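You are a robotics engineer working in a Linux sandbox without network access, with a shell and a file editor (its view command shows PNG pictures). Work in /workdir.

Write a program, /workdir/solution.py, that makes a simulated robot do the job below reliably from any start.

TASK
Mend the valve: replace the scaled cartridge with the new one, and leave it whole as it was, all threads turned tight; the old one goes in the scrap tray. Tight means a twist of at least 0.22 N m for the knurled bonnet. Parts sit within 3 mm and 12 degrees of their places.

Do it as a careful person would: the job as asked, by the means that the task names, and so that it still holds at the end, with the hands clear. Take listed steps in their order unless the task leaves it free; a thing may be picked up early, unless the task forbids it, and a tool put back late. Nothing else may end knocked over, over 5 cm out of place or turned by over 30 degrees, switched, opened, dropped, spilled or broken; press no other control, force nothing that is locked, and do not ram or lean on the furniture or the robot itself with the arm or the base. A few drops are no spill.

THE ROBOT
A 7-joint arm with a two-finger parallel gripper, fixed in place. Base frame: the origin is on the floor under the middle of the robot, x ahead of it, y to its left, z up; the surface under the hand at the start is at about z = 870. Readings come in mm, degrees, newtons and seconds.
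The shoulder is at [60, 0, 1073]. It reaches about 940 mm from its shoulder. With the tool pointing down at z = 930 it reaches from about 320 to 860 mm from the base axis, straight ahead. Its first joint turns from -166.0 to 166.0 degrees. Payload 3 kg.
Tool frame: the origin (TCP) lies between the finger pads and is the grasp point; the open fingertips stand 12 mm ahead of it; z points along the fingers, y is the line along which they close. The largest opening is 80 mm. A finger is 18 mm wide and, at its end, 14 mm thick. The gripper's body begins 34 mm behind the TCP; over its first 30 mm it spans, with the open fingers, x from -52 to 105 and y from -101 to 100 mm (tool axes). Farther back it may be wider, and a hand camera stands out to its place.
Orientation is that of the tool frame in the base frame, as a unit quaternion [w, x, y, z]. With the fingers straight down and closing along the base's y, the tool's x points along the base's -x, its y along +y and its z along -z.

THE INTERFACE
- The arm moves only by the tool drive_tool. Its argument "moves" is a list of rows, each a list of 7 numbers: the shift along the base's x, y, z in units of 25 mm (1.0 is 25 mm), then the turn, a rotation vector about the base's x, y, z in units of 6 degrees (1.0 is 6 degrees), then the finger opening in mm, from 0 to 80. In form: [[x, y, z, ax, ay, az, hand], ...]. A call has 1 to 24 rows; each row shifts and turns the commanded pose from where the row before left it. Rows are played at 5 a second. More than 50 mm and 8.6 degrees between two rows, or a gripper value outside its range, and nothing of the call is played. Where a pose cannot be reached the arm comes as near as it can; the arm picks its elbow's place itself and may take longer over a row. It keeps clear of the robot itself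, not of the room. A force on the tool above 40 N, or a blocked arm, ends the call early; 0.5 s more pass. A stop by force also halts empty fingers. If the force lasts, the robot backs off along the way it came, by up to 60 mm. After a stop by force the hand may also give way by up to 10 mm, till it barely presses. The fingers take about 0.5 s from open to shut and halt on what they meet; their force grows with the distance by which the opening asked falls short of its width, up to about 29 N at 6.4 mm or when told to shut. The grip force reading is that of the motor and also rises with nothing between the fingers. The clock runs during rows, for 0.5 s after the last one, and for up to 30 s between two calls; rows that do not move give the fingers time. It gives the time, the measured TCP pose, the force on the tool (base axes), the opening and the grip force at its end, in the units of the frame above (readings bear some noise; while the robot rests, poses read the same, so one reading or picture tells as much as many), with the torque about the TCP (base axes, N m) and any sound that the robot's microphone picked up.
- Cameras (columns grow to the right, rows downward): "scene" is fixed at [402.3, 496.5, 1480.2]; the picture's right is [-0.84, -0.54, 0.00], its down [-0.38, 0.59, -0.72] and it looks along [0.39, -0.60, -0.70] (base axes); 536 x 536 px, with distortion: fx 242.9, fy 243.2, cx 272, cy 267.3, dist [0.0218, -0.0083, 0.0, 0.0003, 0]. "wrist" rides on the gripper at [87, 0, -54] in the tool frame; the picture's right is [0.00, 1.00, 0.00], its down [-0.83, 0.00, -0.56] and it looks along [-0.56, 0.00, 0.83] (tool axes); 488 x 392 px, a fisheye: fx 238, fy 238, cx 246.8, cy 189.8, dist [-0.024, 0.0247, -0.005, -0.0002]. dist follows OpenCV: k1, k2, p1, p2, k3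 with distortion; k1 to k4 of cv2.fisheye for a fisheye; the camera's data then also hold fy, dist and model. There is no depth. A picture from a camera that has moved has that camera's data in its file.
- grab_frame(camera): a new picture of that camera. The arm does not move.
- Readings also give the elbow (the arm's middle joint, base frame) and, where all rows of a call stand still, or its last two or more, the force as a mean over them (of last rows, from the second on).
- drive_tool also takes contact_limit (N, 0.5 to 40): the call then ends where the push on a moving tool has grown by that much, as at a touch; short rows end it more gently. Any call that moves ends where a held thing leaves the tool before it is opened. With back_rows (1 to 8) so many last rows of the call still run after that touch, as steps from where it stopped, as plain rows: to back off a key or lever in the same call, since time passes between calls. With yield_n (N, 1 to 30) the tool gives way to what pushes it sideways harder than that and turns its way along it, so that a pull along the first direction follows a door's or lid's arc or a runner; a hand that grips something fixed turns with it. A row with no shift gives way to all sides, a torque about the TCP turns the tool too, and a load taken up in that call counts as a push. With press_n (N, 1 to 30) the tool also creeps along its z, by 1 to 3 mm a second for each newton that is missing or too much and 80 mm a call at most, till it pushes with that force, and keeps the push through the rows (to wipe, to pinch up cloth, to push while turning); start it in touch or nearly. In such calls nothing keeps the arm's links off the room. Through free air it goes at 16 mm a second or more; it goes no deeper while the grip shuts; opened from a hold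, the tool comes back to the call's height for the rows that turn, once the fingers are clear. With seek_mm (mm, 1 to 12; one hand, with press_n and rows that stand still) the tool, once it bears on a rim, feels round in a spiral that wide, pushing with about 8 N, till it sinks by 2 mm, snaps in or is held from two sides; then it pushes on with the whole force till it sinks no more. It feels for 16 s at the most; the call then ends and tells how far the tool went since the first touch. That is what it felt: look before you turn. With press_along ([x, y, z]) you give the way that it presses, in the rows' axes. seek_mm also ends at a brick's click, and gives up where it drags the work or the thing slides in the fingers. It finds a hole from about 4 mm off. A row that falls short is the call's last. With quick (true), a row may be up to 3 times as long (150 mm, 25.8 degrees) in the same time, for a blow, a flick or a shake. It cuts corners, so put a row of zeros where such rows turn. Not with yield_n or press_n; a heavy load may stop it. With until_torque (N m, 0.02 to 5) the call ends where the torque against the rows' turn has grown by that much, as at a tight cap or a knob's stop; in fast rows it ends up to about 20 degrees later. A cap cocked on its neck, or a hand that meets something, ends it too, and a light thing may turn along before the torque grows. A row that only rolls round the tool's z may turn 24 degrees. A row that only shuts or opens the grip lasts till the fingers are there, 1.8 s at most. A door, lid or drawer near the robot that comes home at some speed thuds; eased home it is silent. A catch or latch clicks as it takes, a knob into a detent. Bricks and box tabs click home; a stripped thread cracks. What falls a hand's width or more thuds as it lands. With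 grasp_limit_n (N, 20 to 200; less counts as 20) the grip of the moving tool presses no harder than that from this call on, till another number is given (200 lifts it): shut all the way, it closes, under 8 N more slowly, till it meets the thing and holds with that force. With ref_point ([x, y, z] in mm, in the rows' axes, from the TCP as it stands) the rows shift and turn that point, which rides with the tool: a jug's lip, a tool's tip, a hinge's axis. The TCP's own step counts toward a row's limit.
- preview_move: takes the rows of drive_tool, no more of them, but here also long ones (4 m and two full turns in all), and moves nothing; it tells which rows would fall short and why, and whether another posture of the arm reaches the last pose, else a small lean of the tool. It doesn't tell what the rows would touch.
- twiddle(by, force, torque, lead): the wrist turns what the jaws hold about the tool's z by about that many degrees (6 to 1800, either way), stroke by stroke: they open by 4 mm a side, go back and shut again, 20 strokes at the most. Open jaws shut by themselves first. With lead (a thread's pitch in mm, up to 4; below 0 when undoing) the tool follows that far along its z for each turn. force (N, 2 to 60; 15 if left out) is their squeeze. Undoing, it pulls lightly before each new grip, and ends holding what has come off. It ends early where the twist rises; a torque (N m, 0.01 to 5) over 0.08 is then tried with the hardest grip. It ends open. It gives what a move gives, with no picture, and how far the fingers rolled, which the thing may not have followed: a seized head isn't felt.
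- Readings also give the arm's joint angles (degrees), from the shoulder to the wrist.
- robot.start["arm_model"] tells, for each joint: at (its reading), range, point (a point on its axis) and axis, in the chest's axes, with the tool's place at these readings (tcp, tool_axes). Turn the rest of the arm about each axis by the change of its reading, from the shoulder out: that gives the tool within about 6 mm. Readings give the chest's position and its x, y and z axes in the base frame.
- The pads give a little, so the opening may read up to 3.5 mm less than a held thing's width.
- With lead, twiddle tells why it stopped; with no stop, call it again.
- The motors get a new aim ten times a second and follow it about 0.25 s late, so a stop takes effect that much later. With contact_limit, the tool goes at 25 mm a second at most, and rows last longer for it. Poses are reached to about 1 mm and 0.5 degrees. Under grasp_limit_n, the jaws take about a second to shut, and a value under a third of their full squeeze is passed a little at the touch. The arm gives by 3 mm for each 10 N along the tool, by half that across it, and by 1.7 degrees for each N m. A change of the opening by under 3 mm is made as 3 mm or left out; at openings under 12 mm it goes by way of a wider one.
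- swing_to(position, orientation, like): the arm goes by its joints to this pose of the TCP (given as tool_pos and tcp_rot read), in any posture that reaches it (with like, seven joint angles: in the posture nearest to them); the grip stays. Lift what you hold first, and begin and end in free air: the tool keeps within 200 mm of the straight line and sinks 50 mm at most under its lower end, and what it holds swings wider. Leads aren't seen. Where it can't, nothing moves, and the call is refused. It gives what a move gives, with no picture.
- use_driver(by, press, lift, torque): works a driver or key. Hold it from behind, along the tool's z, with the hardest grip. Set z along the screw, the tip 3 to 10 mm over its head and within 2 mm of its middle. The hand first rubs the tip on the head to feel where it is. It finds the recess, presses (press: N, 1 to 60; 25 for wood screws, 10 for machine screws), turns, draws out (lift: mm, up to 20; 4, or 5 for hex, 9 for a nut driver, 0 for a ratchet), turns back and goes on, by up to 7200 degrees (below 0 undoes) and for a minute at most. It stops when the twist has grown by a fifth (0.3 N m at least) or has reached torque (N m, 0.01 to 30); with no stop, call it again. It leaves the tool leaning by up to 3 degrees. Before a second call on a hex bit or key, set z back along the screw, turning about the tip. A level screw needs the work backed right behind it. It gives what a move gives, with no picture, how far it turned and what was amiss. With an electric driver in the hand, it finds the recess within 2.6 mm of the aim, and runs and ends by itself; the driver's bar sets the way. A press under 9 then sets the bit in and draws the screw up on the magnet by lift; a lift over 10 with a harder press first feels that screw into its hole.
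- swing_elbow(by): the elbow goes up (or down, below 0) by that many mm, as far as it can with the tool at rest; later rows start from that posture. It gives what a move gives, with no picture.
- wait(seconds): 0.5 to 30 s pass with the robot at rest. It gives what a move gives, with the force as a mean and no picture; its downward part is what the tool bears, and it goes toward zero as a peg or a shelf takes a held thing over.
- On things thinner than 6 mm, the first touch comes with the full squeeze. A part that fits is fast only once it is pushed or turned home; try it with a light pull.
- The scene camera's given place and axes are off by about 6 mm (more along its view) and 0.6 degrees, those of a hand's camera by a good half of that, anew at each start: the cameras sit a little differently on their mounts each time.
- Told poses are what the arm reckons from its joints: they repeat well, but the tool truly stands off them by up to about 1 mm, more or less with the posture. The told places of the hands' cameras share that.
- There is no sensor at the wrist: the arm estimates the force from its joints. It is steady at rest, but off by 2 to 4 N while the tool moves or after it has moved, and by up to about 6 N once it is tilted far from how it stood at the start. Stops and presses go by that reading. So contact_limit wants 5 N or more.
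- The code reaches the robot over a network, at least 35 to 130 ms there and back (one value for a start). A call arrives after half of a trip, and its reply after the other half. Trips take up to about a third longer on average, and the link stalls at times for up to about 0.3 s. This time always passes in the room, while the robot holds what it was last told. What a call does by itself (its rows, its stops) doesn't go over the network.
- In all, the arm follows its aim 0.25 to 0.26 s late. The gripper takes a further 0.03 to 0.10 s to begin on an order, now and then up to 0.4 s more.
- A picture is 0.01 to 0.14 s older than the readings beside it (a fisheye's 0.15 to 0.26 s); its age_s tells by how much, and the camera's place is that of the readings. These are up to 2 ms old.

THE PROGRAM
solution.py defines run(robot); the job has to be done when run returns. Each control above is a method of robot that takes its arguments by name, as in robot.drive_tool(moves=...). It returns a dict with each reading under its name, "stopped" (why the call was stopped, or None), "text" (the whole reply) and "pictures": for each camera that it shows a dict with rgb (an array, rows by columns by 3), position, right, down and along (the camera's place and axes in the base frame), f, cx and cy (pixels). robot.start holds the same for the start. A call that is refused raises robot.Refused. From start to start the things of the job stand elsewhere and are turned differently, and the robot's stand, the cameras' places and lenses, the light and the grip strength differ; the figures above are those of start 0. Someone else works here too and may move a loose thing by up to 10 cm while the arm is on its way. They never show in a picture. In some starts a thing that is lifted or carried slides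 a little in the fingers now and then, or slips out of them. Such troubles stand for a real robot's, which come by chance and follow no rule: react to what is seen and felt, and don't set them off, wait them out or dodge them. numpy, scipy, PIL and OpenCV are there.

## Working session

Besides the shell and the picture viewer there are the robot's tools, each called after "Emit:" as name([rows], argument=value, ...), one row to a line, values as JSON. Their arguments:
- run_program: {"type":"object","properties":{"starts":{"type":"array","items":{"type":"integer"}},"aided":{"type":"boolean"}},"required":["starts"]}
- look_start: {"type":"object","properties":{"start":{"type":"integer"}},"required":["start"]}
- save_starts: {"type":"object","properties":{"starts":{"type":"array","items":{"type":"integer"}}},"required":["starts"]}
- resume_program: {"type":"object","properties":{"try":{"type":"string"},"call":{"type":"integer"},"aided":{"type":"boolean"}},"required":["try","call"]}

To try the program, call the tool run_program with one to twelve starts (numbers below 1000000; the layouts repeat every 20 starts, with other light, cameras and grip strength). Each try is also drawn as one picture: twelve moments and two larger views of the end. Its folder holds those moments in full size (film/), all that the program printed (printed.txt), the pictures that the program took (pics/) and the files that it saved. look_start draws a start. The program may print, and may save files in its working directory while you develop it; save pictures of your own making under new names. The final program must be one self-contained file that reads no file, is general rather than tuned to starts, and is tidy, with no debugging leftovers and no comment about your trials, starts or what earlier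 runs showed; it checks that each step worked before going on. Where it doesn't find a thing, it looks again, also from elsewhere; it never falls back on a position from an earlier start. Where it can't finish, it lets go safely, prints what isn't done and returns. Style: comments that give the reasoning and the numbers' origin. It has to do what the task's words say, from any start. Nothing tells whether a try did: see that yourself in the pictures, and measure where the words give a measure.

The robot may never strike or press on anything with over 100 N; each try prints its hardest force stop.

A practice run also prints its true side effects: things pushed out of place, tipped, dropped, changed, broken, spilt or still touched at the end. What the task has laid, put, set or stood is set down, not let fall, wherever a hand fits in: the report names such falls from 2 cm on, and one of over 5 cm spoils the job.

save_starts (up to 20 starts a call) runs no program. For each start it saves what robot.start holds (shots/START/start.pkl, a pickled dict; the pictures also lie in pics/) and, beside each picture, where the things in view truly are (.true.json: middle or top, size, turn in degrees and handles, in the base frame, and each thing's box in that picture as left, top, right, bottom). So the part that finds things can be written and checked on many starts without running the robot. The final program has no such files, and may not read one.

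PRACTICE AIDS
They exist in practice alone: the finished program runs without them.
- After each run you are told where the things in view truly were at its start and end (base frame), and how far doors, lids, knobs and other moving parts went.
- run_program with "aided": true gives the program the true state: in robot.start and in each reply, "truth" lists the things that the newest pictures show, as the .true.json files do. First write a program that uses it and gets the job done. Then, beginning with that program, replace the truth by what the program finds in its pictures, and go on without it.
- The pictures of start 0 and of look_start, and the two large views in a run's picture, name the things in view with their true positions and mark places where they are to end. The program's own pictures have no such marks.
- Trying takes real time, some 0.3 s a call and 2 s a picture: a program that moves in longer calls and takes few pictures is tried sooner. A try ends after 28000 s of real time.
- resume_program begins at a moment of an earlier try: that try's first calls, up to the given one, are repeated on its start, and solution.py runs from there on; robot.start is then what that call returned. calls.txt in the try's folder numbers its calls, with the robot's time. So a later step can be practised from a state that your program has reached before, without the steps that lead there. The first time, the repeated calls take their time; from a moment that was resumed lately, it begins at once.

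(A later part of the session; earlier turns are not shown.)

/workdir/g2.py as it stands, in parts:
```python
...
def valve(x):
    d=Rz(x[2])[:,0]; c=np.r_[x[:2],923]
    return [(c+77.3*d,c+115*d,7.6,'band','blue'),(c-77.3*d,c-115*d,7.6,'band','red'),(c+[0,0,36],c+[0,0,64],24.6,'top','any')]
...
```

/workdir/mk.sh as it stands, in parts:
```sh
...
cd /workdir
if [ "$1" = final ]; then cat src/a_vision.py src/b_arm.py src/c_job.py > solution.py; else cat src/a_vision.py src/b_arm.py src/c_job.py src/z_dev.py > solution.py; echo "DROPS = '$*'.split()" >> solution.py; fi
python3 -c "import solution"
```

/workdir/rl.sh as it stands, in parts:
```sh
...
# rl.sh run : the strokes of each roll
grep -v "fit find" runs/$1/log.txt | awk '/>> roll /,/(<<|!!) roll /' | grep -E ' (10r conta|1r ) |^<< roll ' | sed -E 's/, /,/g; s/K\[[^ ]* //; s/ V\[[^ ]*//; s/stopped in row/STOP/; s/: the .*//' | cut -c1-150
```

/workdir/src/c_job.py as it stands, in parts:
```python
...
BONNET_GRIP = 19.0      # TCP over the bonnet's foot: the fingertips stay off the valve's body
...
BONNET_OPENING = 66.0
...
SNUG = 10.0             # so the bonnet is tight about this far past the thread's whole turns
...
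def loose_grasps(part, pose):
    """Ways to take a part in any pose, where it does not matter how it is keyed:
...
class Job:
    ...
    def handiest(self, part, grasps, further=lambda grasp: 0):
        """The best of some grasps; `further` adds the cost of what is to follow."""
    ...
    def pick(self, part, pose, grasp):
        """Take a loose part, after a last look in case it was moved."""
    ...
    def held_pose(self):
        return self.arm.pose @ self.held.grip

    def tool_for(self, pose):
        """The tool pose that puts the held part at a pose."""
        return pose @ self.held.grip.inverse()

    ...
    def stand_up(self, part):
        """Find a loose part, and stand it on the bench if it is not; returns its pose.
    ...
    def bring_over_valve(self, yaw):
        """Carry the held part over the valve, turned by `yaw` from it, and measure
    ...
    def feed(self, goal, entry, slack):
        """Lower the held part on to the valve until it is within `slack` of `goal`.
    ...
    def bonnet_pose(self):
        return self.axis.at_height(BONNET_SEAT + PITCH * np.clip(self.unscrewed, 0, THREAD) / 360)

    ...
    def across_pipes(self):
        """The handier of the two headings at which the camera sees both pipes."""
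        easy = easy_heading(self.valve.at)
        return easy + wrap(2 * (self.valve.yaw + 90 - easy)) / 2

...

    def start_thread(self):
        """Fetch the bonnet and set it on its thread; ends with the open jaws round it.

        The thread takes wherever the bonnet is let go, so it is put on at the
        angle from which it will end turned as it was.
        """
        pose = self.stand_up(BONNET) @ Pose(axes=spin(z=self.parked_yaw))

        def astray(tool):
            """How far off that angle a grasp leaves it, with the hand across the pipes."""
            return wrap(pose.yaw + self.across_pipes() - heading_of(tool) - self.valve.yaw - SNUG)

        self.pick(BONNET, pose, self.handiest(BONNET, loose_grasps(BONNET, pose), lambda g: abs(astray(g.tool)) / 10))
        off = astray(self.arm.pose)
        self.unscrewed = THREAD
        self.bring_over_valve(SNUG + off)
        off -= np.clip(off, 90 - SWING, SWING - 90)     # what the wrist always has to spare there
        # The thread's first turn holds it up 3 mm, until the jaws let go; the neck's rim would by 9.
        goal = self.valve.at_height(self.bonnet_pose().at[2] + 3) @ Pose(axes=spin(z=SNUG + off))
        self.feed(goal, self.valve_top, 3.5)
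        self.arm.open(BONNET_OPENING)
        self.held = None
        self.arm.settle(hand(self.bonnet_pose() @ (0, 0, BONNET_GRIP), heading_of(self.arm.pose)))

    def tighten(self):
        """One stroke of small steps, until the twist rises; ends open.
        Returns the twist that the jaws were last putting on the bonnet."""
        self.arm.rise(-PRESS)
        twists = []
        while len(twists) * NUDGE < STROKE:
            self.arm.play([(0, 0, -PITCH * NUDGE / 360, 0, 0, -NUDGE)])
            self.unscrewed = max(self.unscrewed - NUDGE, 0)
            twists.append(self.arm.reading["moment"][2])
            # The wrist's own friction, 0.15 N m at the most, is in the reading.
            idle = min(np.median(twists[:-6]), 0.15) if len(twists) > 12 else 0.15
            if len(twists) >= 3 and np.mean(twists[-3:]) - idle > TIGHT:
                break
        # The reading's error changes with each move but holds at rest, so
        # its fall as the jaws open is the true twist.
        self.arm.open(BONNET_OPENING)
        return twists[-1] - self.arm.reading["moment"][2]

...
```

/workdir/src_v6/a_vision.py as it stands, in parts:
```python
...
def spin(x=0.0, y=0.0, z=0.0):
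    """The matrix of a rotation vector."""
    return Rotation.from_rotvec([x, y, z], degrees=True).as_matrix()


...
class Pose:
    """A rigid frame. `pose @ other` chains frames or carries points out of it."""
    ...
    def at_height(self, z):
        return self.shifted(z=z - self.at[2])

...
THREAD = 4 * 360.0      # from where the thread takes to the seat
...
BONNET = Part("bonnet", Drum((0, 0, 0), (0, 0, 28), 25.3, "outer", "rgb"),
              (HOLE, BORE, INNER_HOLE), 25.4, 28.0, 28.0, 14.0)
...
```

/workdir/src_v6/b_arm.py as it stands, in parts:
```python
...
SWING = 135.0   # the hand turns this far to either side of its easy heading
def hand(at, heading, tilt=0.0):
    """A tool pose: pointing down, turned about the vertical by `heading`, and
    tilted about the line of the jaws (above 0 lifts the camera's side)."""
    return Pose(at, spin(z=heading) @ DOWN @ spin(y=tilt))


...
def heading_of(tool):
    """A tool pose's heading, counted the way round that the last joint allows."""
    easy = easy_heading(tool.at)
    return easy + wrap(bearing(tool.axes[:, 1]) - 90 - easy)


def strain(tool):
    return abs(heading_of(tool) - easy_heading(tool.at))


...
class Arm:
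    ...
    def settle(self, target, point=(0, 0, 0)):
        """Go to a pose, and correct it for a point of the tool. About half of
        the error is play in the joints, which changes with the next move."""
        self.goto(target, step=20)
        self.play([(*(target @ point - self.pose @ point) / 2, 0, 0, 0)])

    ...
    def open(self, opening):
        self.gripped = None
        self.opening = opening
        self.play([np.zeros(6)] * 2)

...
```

```bash
cd /workdir && for s in 2 8 18; do echo == $s; grep -v "fit " runs/047_start$s/log.txt | awk '/>> pull_off/{c=5} />> set_down/{if(!sd){c=14;sd=1}} />> put_on_bonnet/{c=62} {if(c>0){print;c--}}' | grep -v PIC | sed -E 's/, /,/g; s/ [SN]\[[^ ]*//g; s/ F \[[^ ]*//; s/ V\[[^ ]*//' | cut -c1-125; done
```

```text
== 2
>> pull_off
#69 t103.8 3r  [607.1,225.2,985.9] h146.3 l0.2 Mz -0.05 w 50.7 K[606,225,982]16/1 
#70 t105.0 3r  [607.0,225.1,991.7] h146.3 l0.2 Mz -0.12 w 50.7 K[606,225,988]16/1 
#71 t106.2 3r  [607.2,225.1,992.2] h146.3 l0.2 Mz -0.14 w 50.7 K[606,225,988]16/1 
<< pull_off True 
>> set_down <[694.9,97.0,889.0] yaw -90.0 lean 180.0>
#73 t109.2 3r  [607.0,225.0,1035.8] h146.3 l0.1 Mz -0.12 w 50.7 K[606,225,1032]16/1 
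#74 t112.4 13r  [694.6,97.7,924.9] h90.4 l0.1 Mz -0.12 w 50.7 K[693,98,921]-40/0 
#75 t113.4 2r  [693.9,96.7,906.6] h89.8 l0.1 Mz -0.08 w 50.7 K[692,97,902]-40/0 
#76 t116.5 14r conta [694.4,96.9,888.4] h89.8 l0.2 Mz -0.03 w 50.7 K[693,97,884]-40/0 stopped in row 12: the force on the too
#77 t117.7 5r conta [694.5,97.0,888.5] h89.8 l0.0 Mz -0.02 w 50.7 K[693,97,884]-40/0 stopped in row 3: the force on the tool 
#78 t118.7 2r  [694.6,97.1,888.5] h89.8 l0.0 Mz 0.0 w 62.9 K[693,97,884]-40/0 
#79 t120.9 8r  [694.7,97.0,1059.1] h90.0 l0.2 Mz 0.02 w 62.9 K[693,97,884]-40/0 
#80 t122.1 3r  [694.5,97.0,1060.4] h90.0 l0.2 Mz 0.0 w 62.9 K[693,97,884]-40/0 
<< set_down None 
<< park None 
>> look_at_valve
#81 t124.1 7r  [606.5,265.4,1060.1] h89.6 l0.3 Mz -0.08 w 62.9 K[693,97,884]-40/0 
>> put_on_bonnet
>> look_at_valve
#142 t202.3 2r  [607.9,266.8,1060.6] h89.8 l0.3 Mz 0.03 w 30.3 K[693,97,884]-40/0 
<< look_at_valve . valve <[607.5,226.0,870.0] yaw 179.7 lean 0.0>
<< height_on_valve bonnet None
>> stand_up bonnet
>> locate bonnet
#144 t204.3 6r  [695.3,135.8,1060.0] h89.8 l0.3 Mz -0.17 w 30.3 K[693,97,884]-40/0 
<< locate <[695.2,96.9,870.5] yaw 0.0 lean 0.0> 
<< stand_up <[695.2,96.9,870.5] yaw 0.0 lean 0.0> 
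>> handiest bonnet . .
<< handiest Grasp<[695.2,96.9,889.5] yaw -90.0 lean 180.0> h 90 
>> pick bonnet <[695.2,96.9,870.5] yaw -131.4 lean 0.0> Grasp<[695.2,96.9,889.5] yaw -90.0 lean 180.0> h 90
#147 t206.3 2r  [695.1,136.1,1059.9] h89.8 l0.3 Mz -0.16 w 67.0 K[693,97,884]-40/0 
#148 t207.9 5r  [695.0,97.4,1060.4] h89.8 l0.3 Mz -0.07 w 67.0 K[693,97,884]-40/0 
#149 t209.3 4r  [695.3,96.3,944.0] h90.3 l0.4 Mz -0.01 w 67.0 K[693,97,884]-40/0 
>> close_on bonnet <[695.2,96.9,870.5] yaw -131.4 lean 0.0> Grasp<[695.2,96.9,889.5] yaw -90.0 lean 180.0> h 90
#151 t210.7 3r  [695.0,97.0,916.9] h89.8 l0.2 Mz -0.04 w 67.0 K[693,97,884]-40/0 
#152 t211.5 1r  [695.0,97.1,917.1] h89.8 l0.2 Mz -0.04 w 67.0 K[693,97,884]-40/0 
#153 t213.5 7r conta [695.5,97.3,888.7] h89.8 l0.2 Mz 0.09 w 67.0 K[693,97,884]-40/0 
#154 t214.7 2r  [695.4,97.2,888.7] h89.8 l0.1 Mz 0.09 w 50.7 K[694,98,884]-40/0 
<< close_on None grip <[0.3,0.0,18.2] yaw 41.2 lean 179.9>[-0.001 -0.    -1.   ] part <[695.4,96.9,870.5] yaw -131.4 lean 0.1
#155 t215.7 2r  [695.1,97.4,896.8] h89.8 l0.2 Mz -0.02 w 50.7 K[694,98,892]-40/0 
>> check_grip .
<< check_grip None grip <[0.7,-1.0,18.2] yaw 41.2 lean 179.7>[-0.004  0.003 -1.   ] part <[696.1,96.7,878.6] yaw -131.4 lean 
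<< pick None 
>> bring_over_valve 48.75
#157 t217.2 3r  [695.3,97.1,924.5] h89.8 l0.2 Mz -0.03 w 50.7 K[694,97,919]-40/0 
#158 t221.0 16r  [606.7,227.0,1035.7] h89.7 l0.4 Mz 0.08 w 50.7 K[606,227,1031]-40/0 
>> check_grip .
<< check_grip None grip <[0.5,-0.9,18.4] yaw 41.2 lean 179.7>[-0.005  0.002 -1.   ] part <[607.5,226.6,1017.3] yaw -131.6 lea
<< bring_over_valve None valve <[607.7,226.3,870.0] yaw 179.6 lean 0.0>
>> feed <[607.7,226.3,970.0] yaw -170.4 lean 0.0> 1003.00 3.50
#160 t223.1 6r  [607.7,227.2,1024.6] h51.3 l0.5 Mz -0.03 w 50.7 K[606,227,1020]-79/0 
#161 t223.9 1r  [607.7,227.0,1025.6] h50.8 l0.5 Mz 0.0 w 50.7 K[606,227,1021]-79/0 
#162 t229.3 24r conta [607.3,226.3,988.9] h50.8 l0.5 Mz 0.03 w 50.7 K[606,226,985]-79/0 
#163 t230.6 6r conta [607.3,226.7,988.3] h50.8 l0.5 Mz 0.03 w 50.7 K[606,227,984]-79/0 stopped in row 4: the force on the too
#164 t231.9 5r conta [607.3,226.7,987.7] h50.8 l0.5 Mz 0.04 w 50.7 K[606,227,983]-78/0 stopped in row 4: the force on the too
<< feed None 
#165 t233.4 2r  [607.4,226.6,988.1] h50.8 l0.5 Mz 0.03 w 65.6 K[605,226,981]-77/0 
#166 t234.4 2r  [606.7,226.0,986.2] h50.8 l0.2 Mz 0.02 w 65.6 K[605,226,981]-77/0 
#167 t235.2 1r  [607.2,224.4,986.1] h50.8 l0.2 Mz -0.04 w 65.6 K[605,226,981]-77/0 
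>> screw_down
#168 t236.2 2r  [607.1,224.5,986.1] h50.8 l0.2 Mz -0.04 w 65.6 K[605,226,981]-77/0 
#169 t238.0 6r  [607.1,225.0,986.1] h173.3 l0.4 Mz -0.05 w 65.6 K[605,226,981]-77/0 
#170 t238.8 1r  [607.2,224.7,986.1] h173.1 l0.3 Mz -0.07 w 65.6 K[605,226,981]-77/0 
#171 t240.5 2r  [607.3,224.9,986.0] h173.0 l0.4 Mz -0.07 w 51.0 K[605,226,981]-77/0 
#172 t241.3 1r  [607.4,224.9,986.0] h173.0 l0.4 Mz -0.08 w 51.0 K[605,226,981]-77/0 
#173 t244.1 9r until [605.9,225.8,985.2] h-22.7 l0.5 Mz -0.16 w 51.0 K[606,226,980]87/0 
#174 t245.7 2r  [605.9,225.8,985.1] h-22.8 l0.5 Mz -0.18 w 66.0 K[606,226,980]87/0 
#175 t248.1 9r  [607.0,224.7,985.1] h173.7 l0.4 Mz -0.18 w 66.0 K[606,226,980]87/0 
#176 t248.9 1r  [607.0,224.7,985.2] h173.3 l0.4 Mz -0.15 w 66.0 K[606,226,980]87/0 
#177 t250.6 2r  [607.0,224.9,985.3] h173.3 l0.4 Mz -0.14 w 51.0 K[606,225,980]88/0 
#178 t251.4 1r  [607.0,224.9,985.3] h173.3 l0.4 Mz -0.14 w 51.0 K[606,225,980]88/0 
#179 t254.7 9r until [606.6,225.1,984.6] h-23.0 l0.3 Mz -0.07 w 51.0 K[606,225,979]-109/0 
#180 t256.3 2r  [606.8,225.1,984.3] h-23.1 l0.3 Mz -0.11 w 66.0 K[606,225,979]-109/0 
#181 t258.7 9r  [607.3,224.5,983.2] h173.7 l0.3 Mz -0.15 w 66.0 K[606,225,979]-109/0 
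== 8
>> pull_off
#69 t105.8 3r  [605.4,75.9,986.0] h132.7 l0.2 Mz -0.06 w 50.7 K[605,76,981]15/0 
#70 t107.0 3r  [604.9,75.8,991.9] h132.7 l0.2 Mz -0.12 w 50.7 K[605,76,987]15/0 
#71 t108.2 3r  [605.0,75.7,991.8] h132.7 l0.2 Mz -0.13 w 50.7 K[605,76,987]15/0 
<< pull_off True 
>> set_down <[656.8,-88.1,889.0] yaw 150.0 lean 180.0>
#73 t111.4 3r  [605.1,75.8,1037.1] h132.7 l0.2 Mz -0.06 w 50.7 K[605,76,1032]15/0 
#74 t116.8 24r  [656.4,-84.3,943.8] h-27.4 l0.2 Mz 0.01 w 50.7 K[656,-84,939]-145/0 
#75 t117.8 2r  [657.3,-86.9,924.5] h-30.1 l0.2 Mz -0.01 w 50.7 K[658,-87,920]-148/0 
#76 t118.9 2r  [657.0,-87.9,907.4] h-30.1 l0.2 Mz 0.08 w 50.7 K[657,-88,902]-148/0 
#77 t122.1 15r conta [657.6,-88.2,888.7] h-30.1 l0.2 Mz 0.06 w 50.7 K[658,-88,884]-148/0 stopped in row 13: the force on the 
#78 t123.4 5r conta [657.8,-88.2,888.7] h-30.1 l0.2 Mz 0.11 w 50.7 K[658,-88,884]-148/0 stopped in row 3: the force on the to
#79 t124.6 2r  [657.8,-88.2,888.7] h-30.1 l0.2 Mz 0.1 w 62.6 K[658,-88,884]-148/0 
#80 t126.8 8r  [656.6,-87.7,1060.1] h-30.1 l0.2 Mz 0.01 w 62.6 K[658,-88,884]-148/0 
#81 t128.1 3r  [657.3,-88.6,1060.2] h-30.1 l0.2 Mz -0.04 w 62.6 K[658,-88,884]-148/0 
<< set_down None 
<< park None 
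>> look_at_valve
#82 t132.3 18r  [604.3,115.8,1059.9] h90.5 l0.4 Mz 0.1 w 62.6 K[658,-88,884]-148/0 
>> put_on_bonnet
>> look_at_valve
#142 t210.2 2r  [605.1,115.9,1059.7] h90.2 l0.3 Mz 0.02 w 30.3 K[658,-88,884]-148/0 
<< look_at_valve . valve <[605.1,76.7,870.0] yaw -179.9 lean 0.0>
<< height_on_valve bonnet None
>> stand_up bonnet
>> locate bonnet
#144 t212.3 6r  [667.1,-49.9,1060.6] h74.9 l0.4 Mz -0.23 w 30.3 K[658,-88,884]-148/0 
#146 t213.9 4r  [666.2,-49.9,1190.1] h74.9 l0.2 Mz -0.08 w 30.3 K[658,-88,884]-148/0 
#147 t216.7 11r  [565.9,-49.0,1219.7] h-0.1 l0.2 Mz 0.03 w 30.3 K[658,-88,884]-148/0 
#149 t219.3 9r  [564.4,271.4,1219.8] h0.0 l0.2 Mz 0.05 w 30.3 K[658,-88,884]-148/0 
#151 t221.3 6r  [565.5,80.5,1219.4] h0.1 l0.3 Mz -0.16 w 30.3 K[658,-88,884]-148/0 
LEADS bonnet [[655.0,-83.0,886.0],[600.0,67.0,934.0],[640.0,77.0,934.0]] truth [658.0,-88.0,884.0]
>> examine bonnet [655.0,-83.0,886.0]
#153 t225.0 13r  [654.9,-82.7,1105.5] h-88.2 l0.3 Mz 0.06 w 30.3 K[658,-88,884]-148/0 
#154 t226.0 2r  [655.5,-83.4,1095.3] h-88.1 l0.4 Mz -0.01 w 30.3 K[658,-88,884]-148/0 
#156 t229.4 13r  [655.8,-83.3,1095.1] h-4.4 l0.1 Mz -0.02 w 30.3 K[658,-88,884]-148/0 
#158 t232.8 13r  [655.0,-83.4,1094.5] h79.9 l0.5 Mz -0.09 w 30.3 K[658,-88,884]-148/0 
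#160 t236.2 13r  [654.5,-83.0,1095.7] h163.4 l0.2 Mz -0.08 w 30.3 K[658,-88,884]-148/0 
<< examine <[657.7,-87.3,870.0] yaw -116.5 lean 0.0> 
<< locate <[657.7,-87.3,870.0] yaw -116.5 lean 0.0> 
<< stand_up <[657.7,-87.3,870.0] yaw 0.0 lean 0.0> 
>> handiest bonnet . .
<< handiest Grasp<[657.7,-87.3,889.0] yaw 150.0 lean 180.0> h -30 
>> pick bonnet <[657.7,-87.3,870.0] yaw 122.5 lean 0.0> Grasp<[657.7,-87.3,889.0] yaw 150.0 lean 180.0> h -30
#163 t251.9 2r  [654.5,-83.0,1095.8] h163.3 l0.2 Mz -0.06 w 66.3 K[658,-88,884]-148/0 
#164 t257.5 24r  [656.8,-87.5,1093.4] h-15.1 l0.5 Mz -0.14 w 66.3 K[658,-88,884]-148/0 
#165 t258.7 3r  [656.9,-87.7,1059.4] h-29.9 l0.5 Mz -0.06 w 66.3 K[658,-88,884]-148/0 
#166 t260.1 4r  [658.1,-88.0,944.0] h-29.8 l0.3 Mz 0.17 w 66.3 K[658,-88,884]-148/0 
>> close_on bonnet <[657.7,-87.3,870.0] yaw 122.5 lean 0.0> Grasp<[657.7,-87.3,889.0] yaw 150.0 lean 180.0> h -30
#168 t261.5 3r  [657.5,-87.5,915.6] h-30.3 l0.3 Mz -0.06 w 66.3 K[658,-88,884]-148/0 
#169 t262.3 1r  [657.5,-87.6,915.8] h-30.3 l0.3 Mz -0.05 w 66.3 K[658,-88,884]-148/0 
#170 t264.4 7r conta [657.8,-87.8,890.0] h-30.3 l0.3 Mz 0.02 w 66.3 K[658,-88,884]-148/0 
#171 t265.6 2r  [657.8,-87.7,890.1] h-30.3 l0.3 Mz 0.01 w 50.3 K[658,-87,884]-148/0 
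<< close_on None grip <[0.2,-0.0,20.1] yaw 27.2 lean 179.7>[ 0.005  0.    -1.   ] part <[657.6,-87.5,870.0] yaw 122.5 lean 0.
#172 t266.6 2r  [657.8,-87.8,897.5] h-30.3 l0.3 Mz -0.06 w 50.3 K[658,-88,891]-148/0 
>> check_grip .
<< check_grip None grip <[-0.2,0.5,19.8] yaw 27.2 lean 179.4>[ 0.01   0.001 -1.   ] part <[658.1,-87.4,877.7] yaw 122.5 lean 
<< pick None 
>> bring_over_valve 62.81
#174 t268.2 3r  [657.4,-87.5,925.9] h-30.3 l0.3 Mz -0.2 w 50.3 K[658,-87,920]-148/0 
#175 t273.0 21r  [605.5,77.4,1037.1] h89.9 l0.5 Mz -0.05 w 50.3 K[605,78,1031]-28/0 
>> check_grip .
<< check_grip None grip <[-1.5,0.3,20.1] yaw 27.2 lean 179.4>[ 0.01 -0.   -1.  ] part <[605.3,78.8,1017.0] yaw -117.3 lean 0.
<< bring_over_valve None valve <[605.1,76.7,870.0] yaw -179.9 lean 0.0>
>> feed <[605.1,76.7,970.0] yaw -162.1 lean 0.0> 1003.00 3.50
#177 t275.3 7r  [604.9,75.0,1026.4] h45.6 l0.7 Mz -0.2 w 50.3 K[605,76,1020]-72/0 
#178 t276.2 1r  [604.3,75.5,1026.9] h45.2 l0.6 Mz -0.03 w 50.3 K[604,76,1021]-73/0 
#179 t278.5 24r conta [604.1,75.7,1017.1] h45.2 l0.7 Mz 0.08 w 50.3 K[604,76,1011]-73/0 stopped in row 8: the force on the to
#180 t283.1 23r conta [604.4,75.5,989.9] h45.2 l0.7 Mz 0.07 w 50.3 K[604,76,984]-73/0 stopped in row 20: the force on the too
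== 18
>> pull_off
#48 t66.1 3r  [654.8,125.6,981.1] h23.5 l0.2 Mz 0.04 w 50.8 K[655,125,977]-134/0 
#49 t67.2 3r  [654.6,125.5,981.2] h23.5 l0.2 Mz 0.06 w 50.8 K[654,125,977]-134/0 
#50 t68.3 3r  [655.1,125.4,981.0] h23.5 l0.2 Mz 0.07 w 50.8 K[655,125,977]-134/0 
#51 t69.5 3r  [655.3,125.4,980.9] h23.5 l0.2 Mz 0.05 w 50.8 K[655,126,977]-134/0 
>> pull_off
#62 t83.5 3r  [655.0,125.1,982.7] h-31.9 l0.3 Mz -0.12 w 50.8 K[655,125,978]60/0 
#63 t84.7 3r  [654.8,125.0,982.7] h-31.9 l0.2 Mz -0.1 w 50.8 K[655,125,978]60/0 
#64 t85.8 3r  [655.1,125.1,982.9] h-31.9 l0.2 Mz -0.08 w 50.8 K[655,125,978]60/0 
#65 t86.9 3r  [655.4,125.2,982.7] h-31.9 l0.2 Mz -0.08 w 50.8 K[655,125,978]60/0 
>> pull_off
#81 t110.2 3r  [655.0,125.1,985.9] h17.9 l0.3 Mz -0.02 w 50.8 K[655,125,980]107/0 
#82 t111.3 3r  [654.7,125.0,985.9] h18.1 l0.3 Mz 0.0 w 50.8 K[655,125,980]107/0 
#83 t112.5 3r  [654.8,125.0,985.9] h18.1 l0.3 Mz 0.02 w 50.8 K[655,125,980]107/0 
#84 t113.6 3r  [655.0,125.0,985.8] h18.1 l0.3 Mz 0.03 w 50.8 K[655,125,980]107/0 
>> pull_off
#90 t121.2 3r  [655.1,125.1,985.3] h60.0 l0.3 Mz 0.02 w 50.8 K[655,125,981]-141/0 
#91 t122.3 3r  [654.8,125.0,985.3] h60.0 l0.3 Mz 0.03 w 50.8 K[655,125,981]-141/0 
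#92 t123.4 3r  [655.2,125.1,985.4] h60.0 l0.2 Mz 0.05 w 50.8 K[655,125,981]-141/0 
#93 t124.6 3r  [655.5,125.2,985.3] h60.0 l0.3 Mz 0.09 w 50.8 K[656,125,981]-141/0 
>> pull_off
#100 t133.4 3r  [655.5,125.2,986.8] h104.0 l0.4 Mz 0.19 w 50.9 K[655,126,982]15/0 
#101 t134.6 3r  [655.5,125.4,992.6] h104.0 l0.4 Mz 0.08 w 50.9 K[655,126,988]15/0 
#102 t135.7 3r  [655.5,125.4,992.4] h104.0 l0.4 Mz 0.07 w 50.9 K[655,126,987]15/0 
<< pull_off True 
>> set_down <[743.0,-3.0,889.0] yaw -90.0 lean 180.0>
#104 t138.3 3r  [654.7,124.9,1036.4] h104.0 l0.4 Mz 0.04 w 50.9 K[655,125,1032]15/0 
#105 t141.6 14r  [743.2,-3.4,924.9] h90.2 l0.2 Mz -0.01 w 50.9 K[743,-3,920]1/1 
#106 t142.6 2r  [742.3,-2.9,906.7] h90.2 l0.2 Mz -0.03 w 50.9 K[742,-3,902]1/1 
#107 t145.4 14r conta [742.7,-3.1,889.0] h90.2 l0.2 Mz 0.24 w 50.9 K[743,-3,884]1/0 stopped in row 11: the force on the tool 
#108 t146.7 6r conta [742.8,-3.1,888.9] h90.2 l0.2 Mz 0.2 w 50.9 K[743,-2,884]1/0 stopped in row 4: the force on the tool cha
#109 t147.8 2r  [742.8,-3.1,888.9] h90.2 l0.2 Mz 0.18 w 63.0 K[743,-2,884]1/0 
#110 t150.0 8r  [742.4,-3.0,1059.5] h90.1 l0.2 Mz 0.31 w 63.0 K[743,-2,884]1/0 
#111 t151.1 3r  [742.5,-2.6,1060.3] h90.1 l0.2 Mz 0.27 w 63.0 K[743,-2,884]1/0 
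<< set_down None 
<< park None 
>> look_at_valve
#112 t153.1 7r  [655.8,165.7,1060.3] h90.1 l0.3 Mz 0.18 w 63.0 K[743,-2,884]1/0 
>> put_on_bonnet
>> look_at_valve
#189 t248.1 2r  [655.5,166.3,1060.6] h90.2 l0.3 Mz 0.01 w 30.4 K[743,-2,884]1/0 
<< look_at_valve . valve <[655.7,125.7,870.0] yaw -179.8 lean 0.0>
<< height_on_valve bonnet None
>> stand_up bonnet
>> locate bonnet
#191 t250.1 6r  [742.6,36.0,1060.3] h90.2 l0.3 Mz 0.22 w 30.4 K[743,-2,884]1/0 
<< locate <[742.8,-3.2,870.1] yaw 0.0 lean 0.0> 
<< stand_up <[742.8,-3.2,870.1] yaw 0.0 lean 0.0> 
>> handiest bonnet . .
<< handiest Grasp<[742.8,-3.2,889.1] yaw -90.0 lean 180.0> h 90 
>> pick bonnet <[742.8,-3.2,870.1] yaw -88.9 lean 0.0> Grasp<[742.8,-3.2,889.1] yaw -90.0 lean 180.0> h 90
#194 t252.1 2r  [742.3,36.4,1060.6] h90.2 l0.3 Mz 0.17 w 66.4 K[743,-2,884]1/0 
#195 t253.6 5r  [743.3,-3.2,1059.2] h90.1 l0.3 Mz 0.2 w 66.4 K[743,-2,884]1/0 
#196 t254.9 4r  [742.7,-2.9,944.6] h89.8 l0.3 Mz -0.11 w 66.4 K[743,-2,884]1/0 
>> close_on bonnet <[742.8,-3.2,870.1] yaw -88.9 lean 0.0> Grasp<[742.8,-3.2,889.1] yaw -90.0 lean 180.0> h 90
#198 t256.2 3r  [742.7,-2.6,915.0] h89.8 l0.4 Mz 0.08 w 66.4 K[743,-2,884]1/0 
#199 t256.9 1r  [742.6,-2.9,916.3] h89.8 l0.4 Mz 0.07 w 66.4 K[743,-2,884]1/0 
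#200 t258.9 7r conta [743.2,-2.9,888.8] h89.8 l0.4 Mz 0.08 w 66.4 K[743,-2,884]1/0 
#201 t260.5 2r  [743.1,-2.9,888.7] h89.8 l0.5 Mz 0.06 w 50.9 K[743,-2,884]1/0 
<< close_on None grip <[0.1,-0.0,18.6] yaw -1.3 lean 179.6>[ 0.007  0.    -1.   ] part <[743.0,-3.2,870.1] yaw -88.9 lean 0.2
#202 t261.4 2r  [742.7,-3.1,896.9] h89.8 l0.4 Mz 0.01 w 50.9 K[743,-3,892]1/0 
>> check_grip .
<< check_grip None grip <[-0.5,-0.3,18.6] yaw -1.3 lean 179.4>[ 0.01   0.003 -1.   ] part <[742.9,-2.7,878.3] yaw -88.9 lean 
<< pick None 
>> bring_over_valve 91.31
#204 t262.9 3r  [742.7,-3.1,925.0] h89.8 l0.4 Mz 0.06 w 50.9 K[743,-3,920]1/0 
#205 t266.6 16r  [656.0,126.0,1035.1] h90.2 l0.3 Mz 0.32 w 50.9 K[656,126,1030]1/0 
>> check_grip .
<< check_grip None grip <[-0.9,-0.5,18.9] yaw -1.3 lean 179.3>[ 0.011  0.004 -1.   ] part <[656.4,126.9,1016.1] yaw -88.5 lea
<< bring_over_valve None valve <[655.9,125.9,870.0] yaw -179.8 lean 0.0>
>> feed <[655.9,125.9,970.0] yaw -133.4 lean 0.0> 1003.00 3.50
#207 t268.8 7r  [654.7,124.7,1025.9] h45.6 l1.1 Mz 0.13 w 50.9 K[655,125,1021]-43/1 
#208 t269.5 1r  [654.7,124.7,1025.9] h45.6 l0.9 Mz 0.13 w 50.9 K[655,125,1021]-43/1 
#209 t274.9 24r conta [655.4,125.3,989.8] h45.6 l1.1 Mz 0.13 w 50.9 K[656,126,985]-43/1 
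#210 t276.6 6r conta [655.3,125.2,986.2] h45.6 l1.1 Mz 0.14 w 50.9 K[655,126,981]-43/0 stopped in row 6: the force on the too
#211 t278.0 3r conta [655.3,125.2,986.2] h45.6 l1.1 Mz 0.14 w 50.9 K[655,126,981]-43/0 stopped in row 3: the force on the too
<< feed None 
#212 t279.1 2r  [655.3,125.2,986.2] h45.6 l1.1 Mz 0.14 w 66.1 K[655,126,981]-43/0 
#213 t280.1 2r  [655.0,125.0,985.9] h45.7 l0.5 Mz 0.19 w 66.1 K[655,126,981]-43/0 
#214 t280.8 1r  [655.0,125.0,985.8] h45.7 l0.4 Mz 0.19 w 66.1 K[655,126,981]-43/0 
>> screw_down
#215 t281.8 2r  [655.0,125.0,985.8] h45.7 l0.4 Mz 0.19 w 66.1 K[655,126,981]-43/0 
#216 t283.4 5r  [654.7,125.4,985.6] h163.7 l0.1 Mz 0.02 w 66.1 K[655,126,981]-43/0 
#217 t284.1 1r  [654.9,125.3,986.7] h163.0 l0.1 Mz 0.08 w 66.1 K[655,126,981]-43/0 
#218 t285.8 2r  [654.9,125.5,986.7] h163.0 l0.1 Mz 0.08 w 50.9 K[655,125,981]-43/0 
#219 t286.5 1r  [654.9,125.5,986.7] h163.0 l0.1 Mz 0.08 w 50.9 K[655,125,981]-43/0 
#220 t288.9 9r until [656.0,124.9,985.4] h-32.8 l0.2 Mz 0.19 w 50.9 K[655,125,980]121/0 
#221 t290.4 2r  [656.0,124.9,985.3] h-33.0 l0.1 Mz 0.28 w 65.9 K[655,125,980]121/0 
#222 t292.8 9r  [654.8,125.5,984.8] h164.3 l0.4 Mz -0.04 w 65.9 K[655,125,980]121/0 
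#223 t293.5 1r  [654.7,125.5,985.2] h163.8 l0.3 Mz 0.01 w 65.9 K[655,125,980]121/0 
#224 t295.2 2r  [654.8,125.6,985.3] h163.8 l0.3 Mz 0.01 w 50.9 K[655,125,980]121/0 
#225 t295.9 1r  [654.8,125.6,985.2] h163.8 l0.3 Mz 0.01 w 50.9 K[655,125,980]121/0 
#226 t299.1 9r until [655.5,124.9,984.3] h-32.4 l0.3 Mz 0.06 w 50.9 K[655,125,979]-76/0 
#227 t300.2 2r  [654.7,125.6,984.2] h-31.9 l0.3 Mz 0.0 w 66.1 K[655,125,979]-75/0 
#228 t302.6 9r  [654.5,124.8,983.9] h163.6 l0.5 Mz 0.22 w 66.1 K[655,125,979]-75/0 
```

```bash
cd /workdir && for s in 2 6 8 16 18 19; do echo == $s; grep -v "fit " runs/047_start$s/log.txt | awk '/>> screw_down/{getline; print "start", $0} />> tighten/{t=1} t&&/^#/{b[n++]=$0} /<< tighten/{for(i=(n>16?n-16:0);i<n;i++)print b[i]; print; n=0;t=0}' | sed -E 's/, /,/g; s/ [SN]\[[^ ]*//g; s/ F \[[^ ]*//; s/ V\[[0-9,]*\]/ V/; s/\[[0-9.,]*\] h/h/; s/ l0\.[0-9]//; s/K\[[0-9,]*\]/K/; s/^#[0-9]+ t[0-9.]+ +[0-9]+r +//; s/ w [0-9.]+//' | tr '\n' '|' | cut -c1-1500; echo; done
```

```text
== 2
start #168 t236.2 2r  h50.8 Mz -0.04 K-77/0 V-90 |h101.0 Mz -0.01 K-78/0 V-90 |h99.0 Mz -0.18 K-80/0 V-90 |h97.1 Mz -0.07 K-82/0 V-90 |h95.1 Mz -0.12 K-84/0 V-90 |h93.1 Mz -0.15 K-86/0 V-90 |h91.1 Mz -0.19 K-88/0 V-90 |h89.1 Mz -0.04 K-90/0 V-90 |h87.0 Mz 0.02 K-92/0 V-90 |h85.4 Mz -0.01 K-94/0 V-90 |h83.4 Mz -0.07 K-96/0 V-90 |h81.4 Mz -0.07 K-98/0 V-90 |h79.8 Mz -0.04 K-99/0 V-90 |h78.1 Mz 0.41 K-101/0 V-90 |h76.4 Mz 0.34 K-102/0 V-90 |h74.6 Mz 0.76 K-104/0 V-90 |h74.5 Mz -0.06 K-104/0 V-90 |<< tighten 0.82 |

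== 6
start #184 t273.3 2r  h48.2 Mz 0.02 K-79/0 V-90 |h116.2 Mz -0.11 K-62/0 V-90 |h114.4 Mz -0.07 K-64/0 V-90 |h112.2 Mz -0.13 K-66/0 V-90 |h110.3 Mz -0.01 K-68/0 V-90 |h108.3 Mz -0.02 K-70/0 V-90 |h106.3 Mz -0.06 K-72/0 V-90 |h104.4 Mz -0.08 K-74/0 V-90 |h102.3 Mz -0.04 K-76/0 V-90 |h100.2 Mz -0.1 K-78/0 V-90 |h98.1 Mz -0.02 K-80/0 V-90 |h96.3 Mz 0.04 K-82/0 V-90 |h94.6 Mz 0.12 K-84/0 V-90 |h92.6 Mz 0.31 K-86/0 V-90 |h91.2 Mz 0.26 K-87/0 V-90 |h89.2 Mz 0.59 K-89/0 V-91 |h89.0 Mz -0.02 K-89/0 V-91 |<< tighten 0.61 |

== 8
start #186 t289.9 2r  h45.2 Mz 0.1 K-73/0 V-90 |h108.1 Mz -0.08 K-55/0 V-90 |h106.3 Mz 0.03 K-57/0 V-90 |h104.5 Mz 0.04 K-59/0 V-90 |h102.2 Mz -0.03 K-61/0 V-90 |h100.2 Mz 0.11 K-63/0 V-90 |h98.2 Mz 0.03 K-65/0 V-90 |h96.5 Mz 0.04 K-67/0 V-90 |h94.5 Mz -0.06 K-69/0 V-90 |h92.4 Mz -0.19 K-71/0 V-90 |h90.4 Mz 0.0 K-73/0 V-90 |h88.5 Mz -0.02 K-75/0 V-90 |h86.7 Mz 0.1 K-77/0 V-90 |h84.9 Mz 0.19 K-78/0 V-90 |h83.1 Mz 0.42 K-80/0 V-90 |h81.2 Mz 0.4 K-82/0 V-90 |h81.2 Mz -0.14 K-82/0 V-90 |<< tighten 0.54 |

== 16
start #185 t252.5 2r  h48.2 Mz 0.06 K-82/0 V-90 |h118.2 Mz 0.07 K-63/0 V-90 |h116.5 Mz -0.04 K-65/0 V-90 |h114.5 Mz 0.04 K-67/0 V-90 |h112.3 Mz -0.05 K-69/0 V-90 |h110.5 Mz -0.01 K-71/0 V-90 |h108.6 Mz 0.02 K-73/0 V-90 |h106.6 Mz -0.01 K-75/0 V-90 |h104.3 Mz 0.05 K-77/0 V-90 |h102.5 Mz 0.2 K-79/0 V-90 |h100.6 Mz 0.1 K-81/0 V-90 |h98.5 Mz 0.05 K-83/0 V-90 |h96.7 Mz 0.07 K-85/0 V-90 |h95.1 Mz 0.27 K-86/0 V-90 |h93.0 Mz 0.42 K-88/0 V-90 |h91.0 Mz 0.47 K-88/0 V-90 |h91.0 Mz 0.01 K-88/0 V-90 |<< tighten 0.46 |

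== 18
start #215 t281.8 2r  h45.7 Mz 0.19 K-43/0 V-90 |h109.3 Mz -0.01 K-27/0 V-90 |h107.1 Mz 0.04 K-29/0 V-90 |h105.7 Mz 0.21 K-30/0 V-90 |h103.4 Mz 0.02 K-32/0 V-90 |h101.4 Mz 0.02 K-34/0 V-90 |h99.2 Mz 0.15 K-37/0 V-90 |h97.5 Mz -0.01 K-38/0 V-90 |h95.1 Mz -0.01 K-41/0 V-90 |h93.6 Mz -0.06 K-42/0 V-90 |h91.3 Mz 0.04 K-45/0 V-90 |h89.6 Mz 0.16 K-46/0 V-90 |h87.7 Mz 0.25 K-48/0 V-90 |h86.1 Mz 0.35 K-50/0 V-90 |h84.2 Mz 0.41 K-51/0 V-90 |h82.6 Mz 0.7 K-53/0 V-90 |h82.5 Mz 0.03 K-53/0 V-90 |<< tighten 0.67 |

== 19
start #172 t253.2 2r  h55.3 Mz 0.2 K-80/0 V-90 |h109.5 Mz 0.02 K-62/0 V-90 |h107.4 Mz 0.11 K-64/0 V-90 |h105.5 Mz 0.03 K-66/0 V-90 |h103.8 Mz 0.07 K-68/0 V-90 |h101.6 Mz 0.04 K-70/0 V-90 |h99.8 Mz 0.01 K-72/0 V-90 |h97.9 Mz 0.05 K-74/0 V-90 |h95.6 Mz 0.02 K-76/0 V-90 |h93.6 Mz 0.2 K-78/0 V-90 |h91.8 Mz 0.03 K-80/0 V-90 |h89.5 Mz 0.16 K-82/0 V-90 |h87.7 Mz 0.2 K-84/0 V-90 |h86.2 Mz 0.36 K-85/0 V-90 |h84.2 Mz 0.43 K-87/0 V-90 |h82.5 Mz 0.57 K-89/0 V-90 |h82.5 Mz 0.14 K-89/0 V-90 |<< tighten 0.43 |
```

```bash
cd /workdir && python3 - <<'EOF'
p='src/c_job.py'
s=open(p).read()
a=s.index('    def start_thread(self):')
b=s.index('    def tighten(self):')
s=s[:a]+'''    def start_thread(self):
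        """Fetch the bonnet and set it on its thread; ends with the open jaws round it."""
        pose = self.stand_up(BONNET) @ Pose(axes=spin(z=self.parked_yaw))
        self.pick(BONNET, pose, self.handiest(BONNET, loose_grasps(BONNET, pose)))
        yaw = self.held_pose().yaw + self.across_pipes() - heading_of(self.arm.pose) - self.valve.yaw
        self.unscrewed = THREAD
        self.bring_over_valve(yaw)
        # The thread takes wherever the bonnet is let go. From this angle, it ends turned as it was.
        if strain(self.tool_for(self.valve @ Pose(axes=spin(z=SNUG)))) < SWING:
            yaw = SNUG
        # The thread's first turn holds it up 3 mm, until the jaws let go; the neck's rim would by 9.
        self.feed(self.valve.at_height(self.bonnet_pose().at[2] + 3) @ Pose(axes=spin(z=yaw)), self.valve_top, 3.5)
        self.arm.open(BONNET_OPENING)
        self.held = None
        self.arm.settle(hand(self.bonnet_pose() @ (0, 0, BONNET_GRIP), heading_of(self.arm.pose)))

'''+s[b:]
open(p,'w').write(s)
EOF
awk 'length>120{print FILENAME": "FNR}' src/a_vision.py src/b_arm.py src/c_job.py; ./mk.sh final; cp solution.py final_v4.py; diff final_v3.py final_v4.py
```

```text
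781a782
> SNUG = 10.0             # so the bonnet is tight about this far past the thread's whole turns
859a861
>         self.parked_yaw = 0.0   # of the bonnet on the bench; on its seat it had the valve's
1397a1400,1415
>     def start_thread(self):
>         """Fetch the bonnet and set it on its thread; ends with the open jaws round it."""
>         pose = self.stand_up(BONNET) @ Pose(axes=spin(z=self.parked_yaw))
>         self.pick(BONNET, pose, self.handiest(BONNET, loose_grasps(BONNET, pose)))
>         yaw = self.held_pose().yaw + self.across_pipes() - heading_of(self.arm.pose) - self.valve.yaw
>         self.unscrewed = THREAD
>         self.bring_over_valve(yaw)
>         # The thread takes wherever the bonnet is let go. From this angle, it ends turned as it was.
>         if strain(self.tool_for(self.valve @ Pose(axes=spin(z=SNUG)))) < SWING:
>             yaw = SNUG
>         # The thread's first turn holds it up 3 mm, until the jaws let go; the neck's rim would by 9.
>         self.feed(self.valve.at_height(self.bonnet_pose().at[2] + 3) @ Pose(axes=spin(z=yaw)), self.valve_top, 3.5)
>         self.arm.open(BONNET_OPENING)
>         self.held = None
>         self.arm.settle(hand(self.bonnet_pose() @ (0, 0, BONNET_GRIP), heading_of(self.arm.pose)))
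> 
1445a1464
>             in_hand = self.valve.yaw + self.unscrewed - heading_of(self.arm.pose)
1446a1466
>             self.parked_yaw = in_hand + heading_of(self.arm.pose)
1522,1531c1542
<             pose = self.stand_up(BONNET)
<             self.pick(BONNET, pose, self.handiest(BONNET, loose_grasps(BONNET, pose)))
<             yaw = self.held_pose().yaw + self.across_pipes() - heading_of(self.arm.pose) - self.valve.yaw
<             self.unscrewed = THREAD
<             self.bring_over_valve(yaw)
<             # The thread's first turn holds it up 3 mm, until the jaws let go; the neck's rim would by 9.
<             self.feed(self.valve.at_height(self.bonnet_pose().at[2] + 3) @ Pose(axes=spin(z=yaw)), self.valve_top, 3.5)
<             self.arm.open(BONNET_OPENING)
<             self.held = None
<             self.arm.settle(hand(self.bonnet_pose() @ (0, 0, BONNET_GRIP), heading_of(self.arm.pose)))
---
>             self.start_thread()
```

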